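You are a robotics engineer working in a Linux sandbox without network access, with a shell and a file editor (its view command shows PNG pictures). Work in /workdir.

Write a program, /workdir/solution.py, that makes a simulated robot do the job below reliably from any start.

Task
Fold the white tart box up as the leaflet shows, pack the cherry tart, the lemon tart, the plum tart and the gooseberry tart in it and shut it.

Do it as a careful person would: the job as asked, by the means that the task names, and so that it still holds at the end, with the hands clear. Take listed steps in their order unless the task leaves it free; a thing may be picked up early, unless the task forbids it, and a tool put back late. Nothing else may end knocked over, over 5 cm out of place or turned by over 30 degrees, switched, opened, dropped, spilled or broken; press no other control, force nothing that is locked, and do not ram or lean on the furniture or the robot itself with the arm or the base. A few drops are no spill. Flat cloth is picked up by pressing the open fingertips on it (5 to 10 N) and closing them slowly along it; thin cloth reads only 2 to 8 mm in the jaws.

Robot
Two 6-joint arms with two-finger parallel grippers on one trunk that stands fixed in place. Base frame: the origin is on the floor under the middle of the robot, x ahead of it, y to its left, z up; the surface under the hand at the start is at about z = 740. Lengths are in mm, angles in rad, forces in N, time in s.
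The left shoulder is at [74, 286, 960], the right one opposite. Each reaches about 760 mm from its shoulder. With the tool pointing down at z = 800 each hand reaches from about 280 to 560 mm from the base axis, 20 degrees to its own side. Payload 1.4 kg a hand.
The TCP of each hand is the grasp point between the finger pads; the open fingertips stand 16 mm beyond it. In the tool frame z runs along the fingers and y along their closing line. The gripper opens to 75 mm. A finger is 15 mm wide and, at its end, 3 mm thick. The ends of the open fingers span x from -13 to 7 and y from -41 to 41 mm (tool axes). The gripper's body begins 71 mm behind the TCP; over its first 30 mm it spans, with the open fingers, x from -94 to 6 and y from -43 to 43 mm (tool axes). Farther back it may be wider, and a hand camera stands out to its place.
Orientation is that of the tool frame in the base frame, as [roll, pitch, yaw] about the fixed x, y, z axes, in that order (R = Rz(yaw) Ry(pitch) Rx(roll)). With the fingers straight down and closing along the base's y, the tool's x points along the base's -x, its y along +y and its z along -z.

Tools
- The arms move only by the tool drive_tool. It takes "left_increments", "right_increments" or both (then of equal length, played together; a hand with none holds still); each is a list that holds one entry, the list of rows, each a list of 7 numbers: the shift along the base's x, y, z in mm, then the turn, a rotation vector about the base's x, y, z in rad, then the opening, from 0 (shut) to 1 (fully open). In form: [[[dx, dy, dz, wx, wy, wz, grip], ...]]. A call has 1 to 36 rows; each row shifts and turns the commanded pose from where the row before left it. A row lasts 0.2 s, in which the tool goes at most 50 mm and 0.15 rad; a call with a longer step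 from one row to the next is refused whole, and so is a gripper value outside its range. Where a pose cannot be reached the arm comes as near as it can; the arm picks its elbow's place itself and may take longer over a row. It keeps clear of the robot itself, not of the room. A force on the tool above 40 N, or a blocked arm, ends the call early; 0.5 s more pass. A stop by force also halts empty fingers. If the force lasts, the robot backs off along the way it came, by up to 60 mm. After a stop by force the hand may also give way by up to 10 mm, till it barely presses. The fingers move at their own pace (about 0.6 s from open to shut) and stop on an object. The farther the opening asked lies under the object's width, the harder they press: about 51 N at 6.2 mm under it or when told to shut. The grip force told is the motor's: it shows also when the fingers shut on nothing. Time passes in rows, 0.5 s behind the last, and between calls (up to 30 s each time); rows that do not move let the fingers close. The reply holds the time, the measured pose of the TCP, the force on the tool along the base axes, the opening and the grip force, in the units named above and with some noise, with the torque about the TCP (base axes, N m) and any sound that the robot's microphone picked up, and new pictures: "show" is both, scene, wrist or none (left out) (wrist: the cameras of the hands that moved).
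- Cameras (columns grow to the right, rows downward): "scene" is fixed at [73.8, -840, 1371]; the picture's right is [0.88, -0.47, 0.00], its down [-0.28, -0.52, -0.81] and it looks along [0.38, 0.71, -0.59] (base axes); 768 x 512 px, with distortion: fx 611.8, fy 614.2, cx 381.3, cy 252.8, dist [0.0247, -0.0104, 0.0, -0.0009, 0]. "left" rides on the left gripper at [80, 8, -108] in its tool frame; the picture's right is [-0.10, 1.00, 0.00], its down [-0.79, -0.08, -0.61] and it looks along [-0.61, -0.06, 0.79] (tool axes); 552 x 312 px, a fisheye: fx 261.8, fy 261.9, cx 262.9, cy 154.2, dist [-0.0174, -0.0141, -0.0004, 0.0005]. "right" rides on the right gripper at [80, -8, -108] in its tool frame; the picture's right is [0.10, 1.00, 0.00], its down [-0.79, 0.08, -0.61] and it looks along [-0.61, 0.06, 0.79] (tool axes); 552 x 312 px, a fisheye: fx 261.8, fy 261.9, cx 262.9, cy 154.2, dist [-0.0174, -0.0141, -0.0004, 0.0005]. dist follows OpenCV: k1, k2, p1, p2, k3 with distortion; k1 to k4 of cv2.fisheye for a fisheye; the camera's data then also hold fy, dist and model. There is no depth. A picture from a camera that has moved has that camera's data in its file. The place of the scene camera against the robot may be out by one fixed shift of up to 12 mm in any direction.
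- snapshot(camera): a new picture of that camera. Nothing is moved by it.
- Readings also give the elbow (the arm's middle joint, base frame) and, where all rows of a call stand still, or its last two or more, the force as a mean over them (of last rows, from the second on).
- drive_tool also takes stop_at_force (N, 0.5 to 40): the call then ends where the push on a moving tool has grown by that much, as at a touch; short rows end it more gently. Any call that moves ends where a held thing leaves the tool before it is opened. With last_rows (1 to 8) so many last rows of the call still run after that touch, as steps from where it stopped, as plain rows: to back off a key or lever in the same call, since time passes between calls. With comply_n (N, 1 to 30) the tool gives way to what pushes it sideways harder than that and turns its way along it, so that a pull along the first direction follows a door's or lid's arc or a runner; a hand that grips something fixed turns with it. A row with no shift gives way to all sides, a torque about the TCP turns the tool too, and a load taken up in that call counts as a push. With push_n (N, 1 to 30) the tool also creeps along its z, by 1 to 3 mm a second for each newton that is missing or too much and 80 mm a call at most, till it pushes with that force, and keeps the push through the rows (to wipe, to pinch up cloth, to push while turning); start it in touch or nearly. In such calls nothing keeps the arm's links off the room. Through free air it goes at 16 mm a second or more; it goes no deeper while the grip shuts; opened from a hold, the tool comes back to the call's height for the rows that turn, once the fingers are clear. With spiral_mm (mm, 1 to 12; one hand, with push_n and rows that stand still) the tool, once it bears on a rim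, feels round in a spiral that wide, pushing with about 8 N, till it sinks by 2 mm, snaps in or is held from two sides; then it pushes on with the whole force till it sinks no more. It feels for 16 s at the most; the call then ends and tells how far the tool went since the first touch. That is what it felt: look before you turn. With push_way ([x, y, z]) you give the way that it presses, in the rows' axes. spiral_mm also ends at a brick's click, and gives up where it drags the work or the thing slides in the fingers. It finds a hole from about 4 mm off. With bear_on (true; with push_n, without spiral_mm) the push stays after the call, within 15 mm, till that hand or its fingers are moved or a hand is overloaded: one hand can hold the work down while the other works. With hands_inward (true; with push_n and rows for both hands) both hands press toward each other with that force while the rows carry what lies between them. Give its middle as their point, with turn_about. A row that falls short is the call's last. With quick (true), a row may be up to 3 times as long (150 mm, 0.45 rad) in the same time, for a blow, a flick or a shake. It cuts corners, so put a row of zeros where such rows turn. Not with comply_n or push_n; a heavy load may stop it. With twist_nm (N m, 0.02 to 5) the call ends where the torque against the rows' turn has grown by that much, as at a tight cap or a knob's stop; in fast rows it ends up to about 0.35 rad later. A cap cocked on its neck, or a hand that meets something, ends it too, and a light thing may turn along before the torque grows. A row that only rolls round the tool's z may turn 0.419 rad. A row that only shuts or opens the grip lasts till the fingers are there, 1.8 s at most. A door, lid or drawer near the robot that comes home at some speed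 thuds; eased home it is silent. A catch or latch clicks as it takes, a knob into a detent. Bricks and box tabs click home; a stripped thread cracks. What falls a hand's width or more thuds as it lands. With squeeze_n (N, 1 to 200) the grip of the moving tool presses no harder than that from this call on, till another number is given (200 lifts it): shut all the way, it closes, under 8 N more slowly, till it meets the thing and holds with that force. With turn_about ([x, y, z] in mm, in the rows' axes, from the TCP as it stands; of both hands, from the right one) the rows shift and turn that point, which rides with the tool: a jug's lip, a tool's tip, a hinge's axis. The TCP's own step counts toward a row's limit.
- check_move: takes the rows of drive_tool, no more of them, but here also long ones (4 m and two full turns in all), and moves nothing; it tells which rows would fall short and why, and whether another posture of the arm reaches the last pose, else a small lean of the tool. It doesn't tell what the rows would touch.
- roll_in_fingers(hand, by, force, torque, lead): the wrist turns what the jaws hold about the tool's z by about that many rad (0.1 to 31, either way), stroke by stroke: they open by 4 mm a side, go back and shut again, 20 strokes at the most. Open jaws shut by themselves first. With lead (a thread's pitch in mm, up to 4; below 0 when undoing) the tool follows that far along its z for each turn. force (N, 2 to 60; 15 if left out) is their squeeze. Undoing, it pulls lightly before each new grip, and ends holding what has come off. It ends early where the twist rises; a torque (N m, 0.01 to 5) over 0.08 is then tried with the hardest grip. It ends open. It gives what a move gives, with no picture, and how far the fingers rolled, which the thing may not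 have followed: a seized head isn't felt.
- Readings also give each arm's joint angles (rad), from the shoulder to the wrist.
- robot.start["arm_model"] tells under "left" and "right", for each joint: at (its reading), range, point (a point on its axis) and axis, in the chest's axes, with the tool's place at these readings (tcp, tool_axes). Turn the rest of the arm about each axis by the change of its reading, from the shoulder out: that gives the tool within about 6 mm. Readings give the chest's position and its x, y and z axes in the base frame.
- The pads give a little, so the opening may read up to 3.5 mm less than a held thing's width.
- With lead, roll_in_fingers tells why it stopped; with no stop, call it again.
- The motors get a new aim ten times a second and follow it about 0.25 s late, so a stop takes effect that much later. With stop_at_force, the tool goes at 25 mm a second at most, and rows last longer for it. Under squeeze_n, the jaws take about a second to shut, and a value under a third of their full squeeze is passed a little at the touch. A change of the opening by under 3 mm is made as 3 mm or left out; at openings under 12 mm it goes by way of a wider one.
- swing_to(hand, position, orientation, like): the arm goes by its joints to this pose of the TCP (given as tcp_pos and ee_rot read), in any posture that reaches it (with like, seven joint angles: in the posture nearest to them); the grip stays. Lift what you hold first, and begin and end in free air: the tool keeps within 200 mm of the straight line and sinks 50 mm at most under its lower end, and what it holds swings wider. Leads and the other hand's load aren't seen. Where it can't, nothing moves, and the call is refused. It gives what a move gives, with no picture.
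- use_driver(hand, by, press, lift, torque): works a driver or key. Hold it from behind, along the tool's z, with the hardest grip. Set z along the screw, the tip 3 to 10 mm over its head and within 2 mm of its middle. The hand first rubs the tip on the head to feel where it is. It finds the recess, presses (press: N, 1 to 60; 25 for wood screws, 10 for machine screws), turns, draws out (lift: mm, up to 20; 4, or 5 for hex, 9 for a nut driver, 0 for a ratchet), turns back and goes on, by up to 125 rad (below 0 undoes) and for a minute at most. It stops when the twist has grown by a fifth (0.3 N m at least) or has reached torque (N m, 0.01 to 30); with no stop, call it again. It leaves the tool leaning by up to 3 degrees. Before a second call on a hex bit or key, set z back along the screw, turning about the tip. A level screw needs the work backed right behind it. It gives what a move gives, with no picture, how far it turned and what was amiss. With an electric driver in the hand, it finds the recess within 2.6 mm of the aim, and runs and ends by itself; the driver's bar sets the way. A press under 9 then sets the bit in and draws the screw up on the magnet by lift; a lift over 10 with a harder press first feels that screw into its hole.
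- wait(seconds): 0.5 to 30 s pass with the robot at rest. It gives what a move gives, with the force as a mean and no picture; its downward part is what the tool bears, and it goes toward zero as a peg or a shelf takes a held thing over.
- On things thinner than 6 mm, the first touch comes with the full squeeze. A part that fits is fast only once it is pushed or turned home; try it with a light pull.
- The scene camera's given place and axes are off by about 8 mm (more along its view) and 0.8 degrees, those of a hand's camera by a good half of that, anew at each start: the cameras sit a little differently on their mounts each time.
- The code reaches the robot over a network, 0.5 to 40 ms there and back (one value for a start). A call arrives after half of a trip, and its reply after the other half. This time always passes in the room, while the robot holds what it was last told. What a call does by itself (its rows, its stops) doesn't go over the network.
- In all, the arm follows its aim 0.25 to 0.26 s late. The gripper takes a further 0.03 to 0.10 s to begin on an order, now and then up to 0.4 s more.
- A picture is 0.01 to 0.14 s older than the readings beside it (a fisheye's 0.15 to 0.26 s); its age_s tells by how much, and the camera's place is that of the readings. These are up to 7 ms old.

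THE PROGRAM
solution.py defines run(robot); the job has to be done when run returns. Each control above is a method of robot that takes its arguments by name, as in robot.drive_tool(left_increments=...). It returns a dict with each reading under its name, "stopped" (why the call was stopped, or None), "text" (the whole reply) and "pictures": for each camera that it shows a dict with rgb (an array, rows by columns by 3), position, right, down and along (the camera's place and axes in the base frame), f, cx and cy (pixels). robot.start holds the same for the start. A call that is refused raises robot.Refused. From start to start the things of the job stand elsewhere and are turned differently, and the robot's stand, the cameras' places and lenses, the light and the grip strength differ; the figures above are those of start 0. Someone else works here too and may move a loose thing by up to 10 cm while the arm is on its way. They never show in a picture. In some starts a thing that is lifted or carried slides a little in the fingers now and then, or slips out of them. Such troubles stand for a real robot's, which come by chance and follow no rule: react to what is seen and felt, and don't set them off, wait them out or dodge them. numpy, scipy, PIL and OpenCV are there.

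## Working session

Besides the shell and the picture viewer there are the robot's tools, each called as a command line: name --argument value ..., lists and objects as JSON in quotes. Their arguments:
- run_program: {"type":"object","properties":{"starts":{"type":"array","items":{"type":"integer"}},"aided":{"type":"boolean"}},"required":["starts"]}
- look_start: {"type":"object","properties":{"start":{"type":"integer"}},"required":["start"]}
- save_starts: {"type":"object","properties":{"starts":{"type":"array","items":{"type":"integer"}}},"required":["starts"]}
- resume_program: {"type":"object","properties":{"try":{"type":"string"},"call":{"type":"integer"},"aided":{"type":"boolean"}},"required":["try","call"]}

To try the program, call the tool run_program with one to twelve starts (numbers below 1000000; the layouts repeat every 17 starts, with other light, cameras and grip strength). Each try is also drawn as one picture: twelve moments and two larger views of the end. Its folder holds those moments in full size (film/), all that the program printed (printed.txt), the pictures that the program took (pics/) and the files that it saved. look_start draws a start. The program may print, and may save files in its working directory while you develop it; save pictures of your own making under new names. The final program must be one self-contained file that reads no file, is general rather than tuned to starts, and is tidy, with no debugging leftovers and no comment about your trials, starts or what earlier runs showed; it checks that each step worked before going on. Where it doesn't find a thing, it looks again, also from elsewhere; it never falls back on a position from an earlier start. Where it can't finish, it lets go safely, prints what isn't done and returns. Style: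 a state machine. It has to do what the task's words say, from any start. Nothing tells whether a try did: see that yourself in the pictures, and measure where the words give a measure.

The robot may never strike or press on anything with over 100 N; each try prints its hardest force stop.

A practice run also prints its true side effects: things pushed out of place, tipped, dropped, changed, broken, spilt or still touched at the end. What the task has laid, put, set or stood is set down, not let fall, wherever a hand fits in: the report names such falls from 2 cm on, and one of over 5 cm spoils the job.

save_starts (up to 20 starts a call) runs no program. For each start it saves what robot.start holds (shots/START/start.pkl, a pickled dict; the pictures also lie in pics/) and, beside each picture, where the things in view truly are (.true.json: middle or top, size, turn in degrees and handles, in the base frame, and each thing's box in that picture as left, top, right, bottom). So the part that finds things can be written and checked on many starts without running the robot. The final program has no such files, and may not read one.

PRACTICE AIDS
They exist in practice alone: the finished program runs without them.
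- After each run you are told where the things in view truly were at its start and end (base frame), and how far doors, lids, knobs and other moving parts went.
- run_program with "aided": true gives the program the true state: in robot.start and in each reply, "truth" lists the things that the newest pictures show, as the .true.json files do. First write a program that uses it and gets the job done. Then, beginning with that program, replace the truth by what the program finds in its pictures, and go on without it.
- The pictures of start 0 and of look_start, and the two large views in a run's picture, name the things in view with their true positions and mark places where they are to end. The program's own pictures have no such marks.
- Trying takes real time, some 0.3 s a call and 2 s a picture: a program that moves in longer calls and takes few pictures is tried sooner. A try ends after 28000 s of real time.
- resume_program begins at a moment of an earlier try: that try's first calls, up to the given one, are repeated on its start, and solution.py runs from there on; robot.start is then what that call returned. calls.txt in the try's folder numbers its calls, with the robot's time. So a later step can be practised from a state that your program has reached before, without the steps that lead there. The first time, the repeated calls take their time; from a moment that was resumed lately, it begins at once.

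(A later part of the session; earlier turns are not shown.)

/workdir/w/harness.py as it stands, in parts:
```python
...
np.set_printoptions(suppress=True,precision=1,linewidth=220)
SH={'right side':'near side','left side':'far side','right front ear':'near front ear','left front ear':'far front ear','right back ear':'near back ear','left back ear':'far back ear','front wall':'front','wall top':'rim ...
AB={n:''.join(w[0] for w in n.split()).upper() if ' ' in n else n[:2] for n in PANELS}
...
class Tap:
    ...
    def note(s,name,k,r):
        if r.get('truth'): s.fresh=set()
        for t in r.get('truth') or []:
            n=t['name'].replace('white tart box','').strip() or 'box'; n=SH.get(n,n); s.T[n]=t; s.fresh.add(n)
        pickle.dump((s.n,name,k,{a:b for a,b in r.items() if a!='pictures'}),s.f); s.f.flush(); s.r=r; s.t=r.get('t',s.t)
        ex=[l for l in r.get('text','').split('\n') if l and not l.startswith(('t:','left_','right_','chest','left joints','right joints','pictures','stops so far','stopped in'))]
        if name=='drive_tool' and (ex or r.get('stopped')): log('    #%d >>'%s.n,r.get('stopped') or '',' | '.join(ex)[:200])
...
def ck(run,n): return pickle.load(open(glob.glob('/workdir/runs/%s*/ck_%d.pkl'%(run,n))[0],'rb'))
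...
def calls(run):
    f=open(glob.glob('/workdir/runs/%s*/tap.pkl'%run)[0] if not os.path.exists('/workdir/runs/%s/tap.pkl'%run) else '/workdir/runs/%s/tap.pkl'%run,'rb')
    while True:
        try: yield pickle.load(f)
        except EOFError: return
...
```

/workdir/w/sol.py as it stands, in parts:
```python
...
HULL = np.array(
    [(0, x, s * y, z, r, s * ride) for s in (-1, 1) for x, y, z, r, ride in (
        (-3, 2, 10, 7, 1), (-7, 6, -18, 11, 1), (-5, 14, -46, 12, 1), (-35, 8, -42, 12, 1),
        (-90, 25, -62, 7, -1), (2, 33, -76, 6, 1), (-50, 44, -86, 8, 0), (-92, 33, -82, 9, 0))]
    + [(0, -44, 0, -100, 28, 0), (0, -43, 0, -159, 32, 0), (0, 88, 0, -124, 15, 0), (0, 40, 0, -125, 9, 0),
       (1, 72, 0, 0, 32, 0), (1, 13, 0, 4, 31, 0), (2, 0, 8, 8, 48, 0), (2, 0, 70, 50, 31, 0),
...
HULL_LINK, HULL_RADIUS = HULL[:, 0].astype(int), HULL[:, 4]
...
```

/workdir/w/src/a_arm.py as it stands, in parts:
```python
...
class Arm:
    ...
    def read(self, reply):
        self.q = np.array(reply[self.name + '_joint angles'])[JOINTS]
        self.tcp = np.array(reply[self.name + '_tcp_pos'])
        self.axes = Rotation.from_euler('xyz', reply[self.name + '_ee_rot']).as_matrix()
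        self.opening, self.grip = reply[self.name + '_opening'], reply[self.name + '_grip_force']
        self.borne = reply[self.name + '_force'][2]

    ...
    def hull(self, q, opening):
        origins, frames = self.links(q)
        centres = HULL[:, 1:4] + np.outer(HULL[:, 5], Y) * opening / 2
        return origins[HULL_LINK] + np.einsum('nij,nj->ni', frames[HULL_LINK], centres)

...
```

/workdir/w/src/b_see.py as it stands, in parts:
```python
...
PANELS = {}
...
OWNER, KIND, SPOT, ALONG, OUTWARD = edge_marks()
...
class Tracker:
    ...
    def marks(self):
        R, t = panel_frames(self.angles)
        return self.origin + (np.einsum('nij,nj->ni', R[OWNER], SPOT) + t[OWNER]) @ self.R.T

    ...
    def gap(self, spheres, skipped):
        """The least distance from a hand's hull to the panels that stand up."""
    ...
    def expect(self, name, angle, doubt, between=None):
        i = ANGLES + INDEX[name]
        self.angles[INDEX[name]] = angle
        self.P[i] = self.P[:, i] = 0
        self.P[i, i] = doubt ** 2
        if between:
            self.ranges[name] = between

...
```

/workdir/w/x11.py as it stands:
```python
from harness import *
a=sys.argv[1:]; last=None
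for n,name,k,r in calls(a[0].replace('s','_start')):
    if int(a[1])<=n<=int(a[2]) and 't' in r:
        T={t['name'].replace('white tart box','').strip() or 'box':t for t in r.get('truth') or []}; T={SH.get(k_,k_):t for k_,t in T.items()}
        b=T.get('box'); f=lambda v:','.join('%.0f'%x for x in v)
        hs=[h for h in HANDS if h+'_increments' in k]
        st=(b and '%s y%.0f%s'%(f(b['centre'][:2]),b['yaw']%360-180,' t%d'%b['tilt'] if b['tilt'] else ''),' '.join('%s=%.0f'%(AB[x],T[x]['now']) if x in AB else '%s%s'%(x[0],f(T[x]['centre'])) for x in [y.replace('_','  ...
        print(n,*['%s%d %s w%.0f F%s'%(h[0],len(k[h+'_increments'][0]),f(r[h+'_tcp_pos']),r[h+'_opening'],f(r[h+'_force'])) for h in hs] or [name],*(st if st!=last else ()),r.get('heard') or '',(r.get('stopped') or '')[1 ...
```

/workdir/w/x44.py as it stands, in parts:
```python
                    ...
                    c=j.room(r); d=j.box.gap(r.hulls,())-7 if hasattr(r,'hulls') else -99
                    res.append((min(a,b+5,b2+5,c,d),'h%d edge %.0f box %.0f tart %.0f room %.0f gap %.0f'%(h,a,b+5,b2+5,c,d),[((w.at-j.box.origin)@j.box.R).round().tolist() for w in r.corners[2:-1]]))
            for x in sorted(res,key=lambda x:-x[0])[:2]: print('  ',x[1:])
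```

```bash
cd /workdir/w; export OMP_NUM_THREADS=1 OPENBLAS_NUM_THREADS=1; cat x40.py; python lg.py 112 | cut -c1-260 | head -70
```

```text
from harness import *
# estimated height of the lowest fingertip over the carton's floor top at the end of each landing
for d in sorted(glob.glob('/workdir/runs/%s_start*'%sys.argv[1])):
    run=d.split('/')[-1]; C=list(calls(run)); cks=sorted(int(x.split('ck_')[1][:-4]) for x in glob.glob(d+'/ck_*')); o=[]
    for i,(n,name,k,r) in enumerate(C[:-1]):
        nk=C[i+1][2]
        if name=='drive_tool' and nk.get('squeeze_n') in (20,10,14) or name=='drive_tool' and 'force on the tool passed' in str(r.get('stopped')):
            hand=[h for h in HANDS if h+'_increments' in k][0]
            if r.get('stopped'): r=C[i-1][3]
            j=ck(run,[c for c in cks if c>n][0]); a=j.arms[hand]; a.read(r); F=np.array(r[hand+'_force'])
            tcp,R,pts,axes=a.forward(a.q+a.offset); a.torque=np.cross(axes,tcp+R@TIP-pts)@-F
            tcp,R=a.forward(a.true_joints())[:2]
            z=min(((tcp+R@vec(x,s*(a.opening/2+1.5),16)-j.box.origin)@j.box.R)[2] for x in (7,-10) for s in (-1,1))
            o.append('%s%.0f'%('' if hand=='right' else 'L',z-3)+('!' if C[i][3].get('stopped') else ''))
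    print(run[-3:],' '.join(o))
112_start108 find S1*5 MOVE*2 FS NS*5 ear*4 in*4 fr lock FW*5 NW*4 fl*4 ba lid pack*5 shut*4 minq 0.56
   [lock] #413 l q0.86 d(+5 +4 +0.6) fr=89/88 ri=88/81 in=91/99! FS=89/89
   [FW] #428 r q0.87 d(+6 +4 +0.7) FW=7/15!
   [FW] #435 >> row 15 (right hand): the arm was blocked 
   [FW] #449 >> row 21 (right hand): the arm was blocked 
   [NW] #479 r q0.81 d(+7 +1 +1.0) in=92/99! NW=16/18
   [NW] #486 r q0.78 d(+7 +1 +1.1) in=92/99! NW=37/39
   ... 17 more
    [('C', '(31 23 z12)'), ('L', '(-31 24 z12)'), ('P', '(-33 -40 z12)'), ('G', '(34 -39 z12)')]
    The box is folded, packed and shut.
112_start116 find S1*5 MOVE*2 FS*5 NS ear*4 in*4 fr lock FW*4 NW*4 fl*5 ba lid pack*4 shut*3 minq 0.54
   [lock] #412 >> row 1 (left hand): the held thing left the tool
   [lock] #426 l q0.82 d(-3 -5 -0.3) fr=89/88 ri=89/81! in=90/99! FS=89/89
   [FW] #450 >> row 13 (right hand): the force on the tool passed its limit at 40 N (the readings are from after the stop)
   [FW] #468 r q0.76 d(-2 -5 -0.7) FW=92/84!
   [fl] #505 r q0.88 d(-2 -4 -0.4) ri=89/81!
   [fl] #513 r q0.88 d(-4 -3 +0.0) ri=89/81! fl=16/17
   ... 20 more
    [('C', '(34 29 z12)'), ('L', '(-35 29 z12)'), ('P', '(-30 -37 z12)'), ('G', '(30 -39 z12)')]
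    The box is folded, packed and shut.
112_start119 find S1*4 MOVE FS*5 NS ear*4 in*4 fr lock FW*4 NW*4 fl*5 ba lid pack*4 shut*3 minq 0.57
   [fl] #473 r q0.89 d(-5 +13 +2.0) ri=87/79! fl=32/33
   [fl] #483 r q0.89 d(-4 +13 +2.0) ri=87/79! fl=45/45 NBE=90/89
   [lid] #526 >>  the left forearm leant on something, up to 5 N
   [lid] #528 >>  the left forearm leant on something, up to 4 N
   [shut] #732 r q0.88/0.28/0.88 d(-1 +13 +1.2) ri=87/82 ba=87/87 li=85/86 fl=92/78!
    [('C', '(31 -38 z12)'), ('L', '(32 25 z12)'), ('P', '(-34 -39 z12)'), ('G', '(-34 27 z12)')]
    The box is folded, packed and shut.
112_start120 find S1*4 MOVE*2 FS*5 NS ear*4 in*6 MOVE fr lock FW*4 NW*4 fl*4 ba lid REFIND lid pack*4 TARTS pack shut*3 minq 0.49
   [in] #263 >> row 12 (left hand): the held thing left the tool
   [fr] #351 l q0.64/0.64/0.27 d(-9 +8 +1.0) fr=28/27 ri=1/7 in=67/58!
   [lock] #358 r q0.86 d(-7 +9 +1.0) ri=1/8 in=67/58!
   [lock] #368 l q0.72 d(-6 +6 -0.0) ri=1/8 in=67/58! NS=91/92
   [FW] #423 >> row 15 (right hand): the held thing left the tool
   [lid] #538 l FAIL0.50 d(-8 +4 +2.1) in=93/99
   ... 5 more
    [('C', '(34 22 z12)'), ('L', '(32 -37 z12)'), ('P', '(-33 -40 z12)'), ('G', '(-30 27 z12)')]
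    The box is folded, packed and shut.
112_start121 find S1*4 MOVE*3 FS*5 NS*2 ear*4 in*5 fr lock FW*4 NW*4 fl*5 ba lid pack*4 shut*3 minq 0.56
   [in] #342 >> row 20 (left hand): the held thing left the tool
   [in] #381 l q0.69 d(+2 -1 -1.0) ri=2/7 in=84/78 NS=74/81!
   [fr] #388 r q0.79 d(+2 +0 -1.2) NS=74/81!
   [fr] #415 l q0.69/0.69/0.30 d(-2 +1 -0.4) fr=29/28 ri=-1/6 in=67/57!
   [lock] #422 r q0.77 d(+0 +0 -0.5) ri=-1/6 in=67/57! NS=74/76
   [lock] #432 l q0.73 d(+2 -0 -0.6) ri=-1/7! in=67/57! NS=91/92
   ... 3 more
    [('C', '(-33 27 z12)'), ('L', '(36 26 z12)'), ('P', '(-31 -36 z12)'), ('G', '(35 -38 z12)')]
    The box is folded, packed and shut.
112_start123 find MOVE*4 S1*5 MOVE FS*4 NS*3 ear*4 in*4 fr lock FW*4 NW*4 fl*6 ba lid pack*2 TARTS pack*4 shut*3 minq 0.58
   [lock] #498 l q0.83 d(+7 -8 -1.4) fr=89/90 ri=88/81! in=91/99! FS=89/89
   [FW] #522 >> row 13 (right hand): the arm was blocked 
   [FW] #540 r q0.67 d(+8 -11 -2.3) FW=93/85!
   [NW] #544 r q0.79 d(+10 -10 -2.1) FW=93/86!
   [fl] #570 r q0.87 d(+10 -11 -1.2) ri=88/81!
   [fl] #580 r q0.89 d(+8 -8 -1.0) ri=88/81! fl=15/17
   ... 25 more
    [('C', '(-34 28 z12)'), ('L', '(32 25 z12)'), ('P', '(-32 -38 z12)'), ('G', '(36 -39 z12)')]
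    The box is folded, packed and shut.
112_start124 find S1*7 MOVE*2 REFIND FS*5 NS*2 ear*4 in*5 MOVE fr lock FW*4 NW*3 fl*5 ba lid pack*5 shut*3 minq 0.53
   [MOVE] #168 l FAIL0.45 d(-4 +12 +2.0)
   [MOVE] #168 l FAIL0.45 d(+6 +12 +2.0)
   [MOVE] UPSET in look < carry_carton < move_carton < advance
   [FS] #197 >> row 13 (left hand): the arm was blocked 
   [FS] #210 >> row 24 (left hand): the arm was blocked
    [('C', '(-35 26 z12)'), ('L', '(34 23 z12)'), ('P', '(-35 -40 z12)'), ('G', '(36 -41 z12)')]
    The box is folded, packed and shut.
112_start126 find S1*4 MOVE*2 FS*6 NS*2 ear*4 in*5 fr lock FW*5 NW*4 fl*6 ba lid pack*4 TARTS pack shut*3 minq 0.52
   [FS] #166 >> row 13 (left hand): the held thing left the tool
   [in] #324 >> row 8 (left hand): the force on the tool passed its limit at 40 N (the readings are from after the stop)
   [fr] #393 l q0.64/0.64/0.29 d(-2 -4 -0.4) fr=29/28 ri=-1/6 in=62/54!
```

```bash
cd /workdir/w; export OMP_NUM_THREADS=1 OPENBLAS_NUM_THREADS=1; grep -H "leant\|forearm\|elbow\|touched\|bumped" /workdir/runs/{098,103,111,112}_*/log.txt | cut -c1-200; awk '/raise the lid/{f=1} f{print} /pack the tarts/{exit}' /workdir/runs/112_start119/log.txt | cut -c1-200; python x11.py 112s119 515 534 back lid | cut -c1-220
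```

```text
/workdir/runs/098_start10/log.txt:    #570 >>  the left forearm leant on something, up to 4 N
/workdir/runs/098_start15/log.txt:    #619 >>  the left forearm leant on something, up to 4 N
/workdir/runs/098_start16/log.txt:    #740 >>  the left forearm leant on something, up to 4 N
/workdir/runs/098_start16/log.txt:    #742 >>  the left forearm leant on something, up to 4 N
/workdir/runs/098_start21/log.txt:    #683 >>  the left forearm leant on something, up to 4 N
/workdir/runs/098_start24/log.txt:    #684 >>  the left forearm leant on something, up to 4 N
/workdir/runs/098_start24/log.txt:    #686 >>  the left forearm leant on something, up to 4 N
/workdir/runs/098_start28/log.txt:    #602 >>  the left forearm leant on something, up to 7 N
/workdir/runs/098_start28/log.txt:    #604 >>  the left forearm leant on something, up to 6 N
/workdir/runs/098_start29/log.txt:    #734 >>  the left forearm leant on something, up to 5 N
/workdir/runs/098_start29/log.txt:    #736 >>  the left forearm leant on something, up to 5 N
/workdir/runs/098_start31/log.txt:    #629 >>  the left forearm leant on something, up to 5 N
/workdir/runs/098_start31/log.txt:    #631 >>  the left forearm leant on something, up to 4 N
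/workdir/runs/103_start104/log.txt:    #565 >>  the left forearm leant on something, up to 7 N
/workdir/runs/103_start104/log.txt:    #567 >>  the left forearm leant on something, up to 6 N
/workdir/runs/103_start106/log.txt:    #779 >>  the left forearm leant on something, up to 5 N
/workdir/runs/103_start106/log.txt:    #781 >>  the left forearm leant on something, up to 5 N
/workdir/runs/103_start107/log.txt:    #689 >>  the left forearm leant on something, up to 6 N
/workdir/runs/103_start107/log.txt:    #691 >>  the left forearm leant on something, up to 6 N
/workdir/runs/103_start108/log.txt:    #659 >>  the left forearm leant on something, up to 5 N
/workdir/runs/103_start108/log.txt:    #661 >>  the left forearm leant on something, up to 4 N
/workdir/runs/103_start110/log.txt:    #581 >>  the left forearm leant on something, up to 5 N
/workdir/runs/103_start110/log.txt:    #583 >>  the left forearm leant on something, up to 5 N
/workdir/runs/103_start111/log.txt:    #784 >>  the left forearm leant on something, up to 8 N
/workdir/runs/103_start111/log.txt:    #786 >>  the left forearm leant on something, up to 7 N
/workdir/runs/111_start108/log.txt:    #726 >>  the left forearm leant on something, up to 4 N
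/workdir/runs/111_start108/log.txt:    #728 >>  the left forearm leant on something, up to 5 N
/workdir/runs/111_start111/log.txt:    #634 >>  the left forearm leant on something, up to 5 N
/workdir/runs/111_start111/log.txt:    #636 >>  the left forearm leant on something, up to 4 N
/workdir/runs/111_start112/log.txt:    #599 >>  the left forearm leant on something, up to 7 N
/workdir/runs/111_start112/log.txt:    #601 >>  the left forearm leant on something, up to 5 N
/workdir/runs/111_start115/log.txt:    #565 >>  the left forearm leant on something, up to 4 N
/workdir/runs/111_start115/log.txt:    #567 >>  the left forearm leant on something, up to 4 N
/workdir/runs/111_start117/log.txt:    #536 >>  the left forearm leant on something, up to 5 N
/workdir/runs/111_start117/log.txt:    #538 >>  the left forearm leant on something, up to 5 N
/workdir/runs/111_start130/log.txt:    #666 >>  the left forearm leant on something, up to 4 N
/workdir/runs/111_start130/log.txt:    #668 >>  the left forearm leant on something, up to 4 N
/workdir/runs/112_start116/log.txt:    #582 >>  the left forearm leant on something, up to 7 N
/workdir/runs/112_start116/log.txt:    #584 >>  the left forearm leant on something, up to 6 N
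/workdir/runs/112_start119/log.txt:    #526 >>  the left forearm leant on something, up to 5 N
/workdir/runs/112_start119/log.txt:    #528 >>  the left forearm leant on something, up to 4 N
/workdir/runs/112_start121/log.txt:    #602 >>  the left forearm leant on something, up to 4 N
/workdir/runs/112_start123/log.txt:    #657 >>  the left forearm leant on something, up to 5 N
/workdir/runs/112_start123/log.txt:    #659 >>  the left forearm leant on something, up to 5 N
/workdir/runs/112_start126/log.txt:    #626 >>  the left forearm leant on something, up to 5 N
/workdir/runs/112_start126/log.txt:    #628 >>  the left forearm leant on something, up to 5 N
/workdir/runs/112_start129/log.txt:    #602 >>  the left forearm leant on something, up to 4 N
/workdir/runs/112_start129/log.txt:    #604 >>  the left forearm leant on something, up to 4 N
#509 t1109 raise the lid
    room 9 (left,45,-70,5,-28,15) (right,5)
    #516 l q0.58 (391 -10 y1) d(-2 +12 +2.0) in=92/98
    #526 >>  the left forearm leant on something, up to 5 N
    #528 >>  the left forearm leant on something, up to 4 N
    #536 l q0.73/0.69/0.73/0.73 (391 -9 y1) d(-3 +14 +1.4) in=92/98 ba=43/45 li=13/11
    #536 count_packed  l(370 330) g(452 -510)d(+10 +10) p(328 -430)d(+6 +5) c(258 260)d(-20 +11)
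#536 t1181 pack the tarts
515 l3 390,25,847 w0 F1,1,1 391,-8 y1 ba=23 li=5  
517 l2 394,25,816 w0 F0,0,1  
518 l2 393,25,780 w0 F0,-0,1  
519 l1 392,30,775 w0 F0,0,1  
520 l1 389,30,775 w0 F2,0,-1  
521 l1 391,29,775 w0 F0,-0,0  
522 l7 391,29,763 w0 F-1,-3,15 391,-8 y1 ba=24 li=4  
523 r1 278,-406,977 w75 F-1,-0,0  
524 r14 398,-337,901 w0 F-2,1,-0  
525 r2 398,-337,901 w0 F-2,1,-0  
526 r36 394,-61,886 w0 F-3,-5,7 391,-8 y1 ba=90 li=28  
527 wait 391,-7 y0 ba=90 li=28  
528 r19 397,-276,939 w0 F1,0,0 391,-7 y0 ba=43 li=13  
529 l12 392,28,840 w0 F1,-1,-2 391,-7 y1 li=13  
530 r1 397,-277,939 w0 F0,1,0  
531 r13 279,-404,977 w75 F2,-0,1 391,-7 y1 ba=43 li=13  
532 r2 278,-404,977 w75 F1,-0,-0  
533 l1 393,28,871 w0 F0,0,0  
534 l18 401,10,892 w75 F-1,0,0  
```

```bash
cd /workdir/w; export OMP_NUM_THREADS=1 OPENBLAS_NUM_THREADS=1; grep -n "^class LidPush" -A48 src/d_plan.py; grep -n "def gap" -A22 src/b_see.py; grep -n "^def holds" -A8 src/d_plan.py; cat > x51.py <<'E'
from harness import *
for run,n in (('112_start119',526),('112_start116',582),('103_start111',784),('112_start123',657)):
    d='/workdir/runs/'+run; cks=sorted(int(x.split('ck_')[1][:-4]) for x in glob.glob(d+'/ck_*'))
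    j=ck(run,[c for c in cks if c>n][0]); r=[c for c in calls(run) if c[0]==n][0][3]
    for a in j.arms.values(): a.read(r)
    T={SH.get(t['name'].replace('white tart box','').strip()):t for t in r['truth']}
    for k in ('back','lid','flap','near wing','far wing'):
        if k in T: j.box.expect(k,T[k]['now'],1); print(k,T[k]['now'],T[k]['centre'],end='; ')
    H={h:a.hull(a.q+a.offset,a.opening) for h,a in j.arms.items()}
    print('\n',run,'arm gap %.0f'%gap(H['left'][None],H['right'][None]))
    M=j.box.marks()
    D=cdist(H['left'],M)-HULL_RADIUS[:,None]
    for i in np.argsort(D.min(1))[:4]: print('   sphere',i,HULL[i,:5],H['left'][i],'gap %.0f'%D[i].min(),list(PANELS)[OWNER[D[i].argmin()]])
E
python x51.py
```

```text
357:class LidPush:
358-    """A fingertip pushes the lid from behind: first to stand the back wall up, later to bring the lid over.
359-
360-    For that the jaws are open, and the rear finger ends against the back wall.
361-    """
362-    touched = ('back', 'lid', 'flap', 'near wing', 'far wing')
363-
364-    def __init__(self, box, shutting, hand, pitch):
365-        self.hand, self.variant = hand, (hand, pitch)
366-        opening = OPEN * shutting
367-
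368-        def way(back, lid, along, lean, off=0.0, push=0.0):
369-            at, R = box.placed('lid', vec(0, -135.8 - along, -1.5 - off), {'back': back, 'lid': lid})
370-            return Way(at, box.R @ turn(X, lean) @ ori(0, pitch), opening, push * R[:, 2], vec(0, opening / 2 + 2, 16))
371-
372-        back, lid = box['back'], box['lid']
373-        if shutting:
374-            self.hover, self.near = way(back, lid, 175, 40, 45), way(back, lid, 100, 45, 25)
375-            self.work = [way(back + (90 - back) * k, max(lid, 28 * k), 90 - 36 * k, 45 - 3 * k, 8 - 8 * k, 2 * k)
376-                         for k in np.linspace(0, 1, 5)]
377-            self.work += [way(*step, 0, 2.5) for step in ((90, 42, 55, 42), (90, 52, 60, 40), (89, 59, 63, 39))
378-                          if step[1] > lid]
379-            self.home = way(88, 65, 67, 39.5, 0, 2)
380-            self.leave = [self.home._replace(at=self.home.at + box.R @ vec(0, -25, up), force=0 * Z) for up in (15, 90)]
381-        else:
382-            self.near = way(back, lid, 178, 35, 25)
383-            self.hover = self.near._replace(at=self.near.at + box.R @ vec(0, -15, 70))
384-            self.work = [way(back + 4, lid, 152, 35, 14)] + [
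385-                way(a, lid + 15 * k, 150 - 35 * k, 35, 14 - 14 * k, 1.5)
386-                for a, k in zip(np.linspace(back + 14, 88, 5), np.linspace(0, 1, 5))]
387-            self.home = way(91, 34, 85, 30, 0, 3)
388-            self.leave = [way(90, 25, 100, 33), way(70, 20, 125, 38), way(42, 15, 150, 42, 10), way(42, 15, 200, 35, 30)]
389-
390-    def ways(self):
391-        return [self.hover, self.near] + self.work[::2] + [self.home, self.leave[-1]]
392-
393-
394-def lid_pushes(box, shutting):
395-    yield [LidPush(box, shutting, 'right', pitch) for pitch in (5, 20, -10)]
396-
397-
398-class Tuck:
399-    """One finger brings the lid down while the other bends the flap in behind the front wall."""
400-    touched = tuple(PANELS)
401-
402-    def __init__(self, box, hand, pitch):
403-        self.hand, self.variant = hand, (hand, pitch)
404-        flap = min(box['flap'], 85)
405-
334:    def gap(self, spheres, skipped):
335-        """The least distance from a hand's hull to the panels that stand up."""
336-        least = np.inf
337-        local = (spheres - self.origin) @ self.R
338-        for p, R, t in zip(PANELS.values(), *panel_frames(self.angles)):
339-            if p.name not in skipped and (p.outline @ R[2] + t[2]).max() > 10:
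340-                c = (local - t) @ R
341-                away = np.linalg.norm(c - c.clip(p.outline.min(0), p.outline.max(0)), axis=-1)
342-                least = min(least, (away - HULL_RADIUS + 10 * (HULL[:, 5] != 0)).min())
343-        return least
344-
345-    def expect(self, name, angle, doubt, between=None):
346-        i = ANGLES + INDEX[name]
347-        self.angles[INDEX[name]] = angle
348-        self.P[i] = self.P[:, i] = 0
349-        self.P[i, i] = doubt ** 2
350-        if between:
351-            self.ranges[name] = between
352-
353-    def loosen(self, shift=0.0, yaw=0.0, folds=0.0):
354-        self.P[BOX:, BOX:] += np.diag(np.r_[0, 0, np.radians(yaw), shift, shift, 0, [folds] * len(PANELS)] ** 2)
355-
356-    def camera_in_tool(self, hand):
134:def holds(box, hand, places, force=12):
135-    side = 1 if hand == 'left' else -1
136-    return [Hold(box, hand, v, side * yaw, pitch, -side * roll, force)
137-            for v, yaw, pitch, roll in itertools.product(places, (-70, -35, 0, 35), (5, 20), (0, 15, 28))]
138-
139-
140-class Drag(Hold):
141-    """Shut fingers press lightly on the flat blank and slide it along."""
142-    touched = tuple(PANELS)
back 90.5 [392.0, -94.0, 767.0]; lid 28.0 [391.0, -55.0, 864.0]; flap 44.8 [391.0, 4.0, 942.0]; near wing 85.8 [313.0, -37.0, 858.0]; far wing 90.8 [468.0, -35.0, 858.0]; 
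 112_start119 arm gap 33
   sphere 20 [ 1 72  0  0 32] [451.   68.5 945. ] gap -5 flap
   sphere 10 [  0  -5  14 -46  12] [400.2  75.5 795.4] gap 2 inner
   sphere 23 [ 2  0 70 50 31] [442.1  73.7 966.7] gap 5 flap
   sphere 2 [  0  -5 -14 -46  12] [374.   66.1 799.1] gap 11 inner
lid 24.7 [366.0, -48.0, 866.0]; flap 57.3 [360.0, 7.0, 943.0]; near wing 84.4 [286.0, -37.0, 861.0]; far wing 91.5 [440.0, -21.0, 861.0]; 
 112_start116 arm gap 36
   sphere 10 [  0  -5  14 -46  12] [368.4  69.4 796.4] gap 2 inner
   sphere 2 [  0  -5 -14 -46  12] [342.8  58.7 800.4] gap 12 inner
   sphere 13 [  0   2  33 -76   6] [380.3  97.8 815.5] gap 18 rim
   sphere 5 [  0   2 -33 -76   6] [320.   72.6 824.9] gap 26 inner
lid 24.9 [363.0, -59.0, 866.0]; flap 44.1 [359.0, -4.0, 947.0]; near wing 86.6 [284.0, -45.0, 861.0]; far wing 90.4 [438.0, -34.0, 861.0]; 
 103_start111 arm gap 41
   sphere 10 [  0  -5  14 -46  12] [384.6  72.1 796.3] gap 1 inner
   sphere 2 [  0  -5 -14 -46  12] [359.2  60.9 799.9] gap 11 inner
   sphere 13 [  0   2  33 -76   6] [395.8 100.6 815.6] gap 19 rim
   sphere 5 [  0   2 -33 -76   6] [335.8  74.4 824.1] gap 26 inner
lid 27.1 [382.0, -43.0, 865.0]; flap 50.6 [377.0, 15.0, 941.0]; near wing 87.0 [302.0, -30.0, 859.0]; far wing 92.8 [456.0, -18.0, 859.0]; 
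 112_start123 arm gap 34
   sphere 10 [  0  -5  14 -46  12] [400.3  68.  796.6] gap 0 inner
   sphere 2 [  0  -5 -14 -46  12] [374.3  58.3 800.4] gap 9 inner
   sphere 13 [  0   2  33 -76   6] [413.2  95.9 815.8] gap 20 rim
   sphere 9 [  0  -7   6 -18  11] [395.6  48.9 775. ] gap 24 far front ear
```

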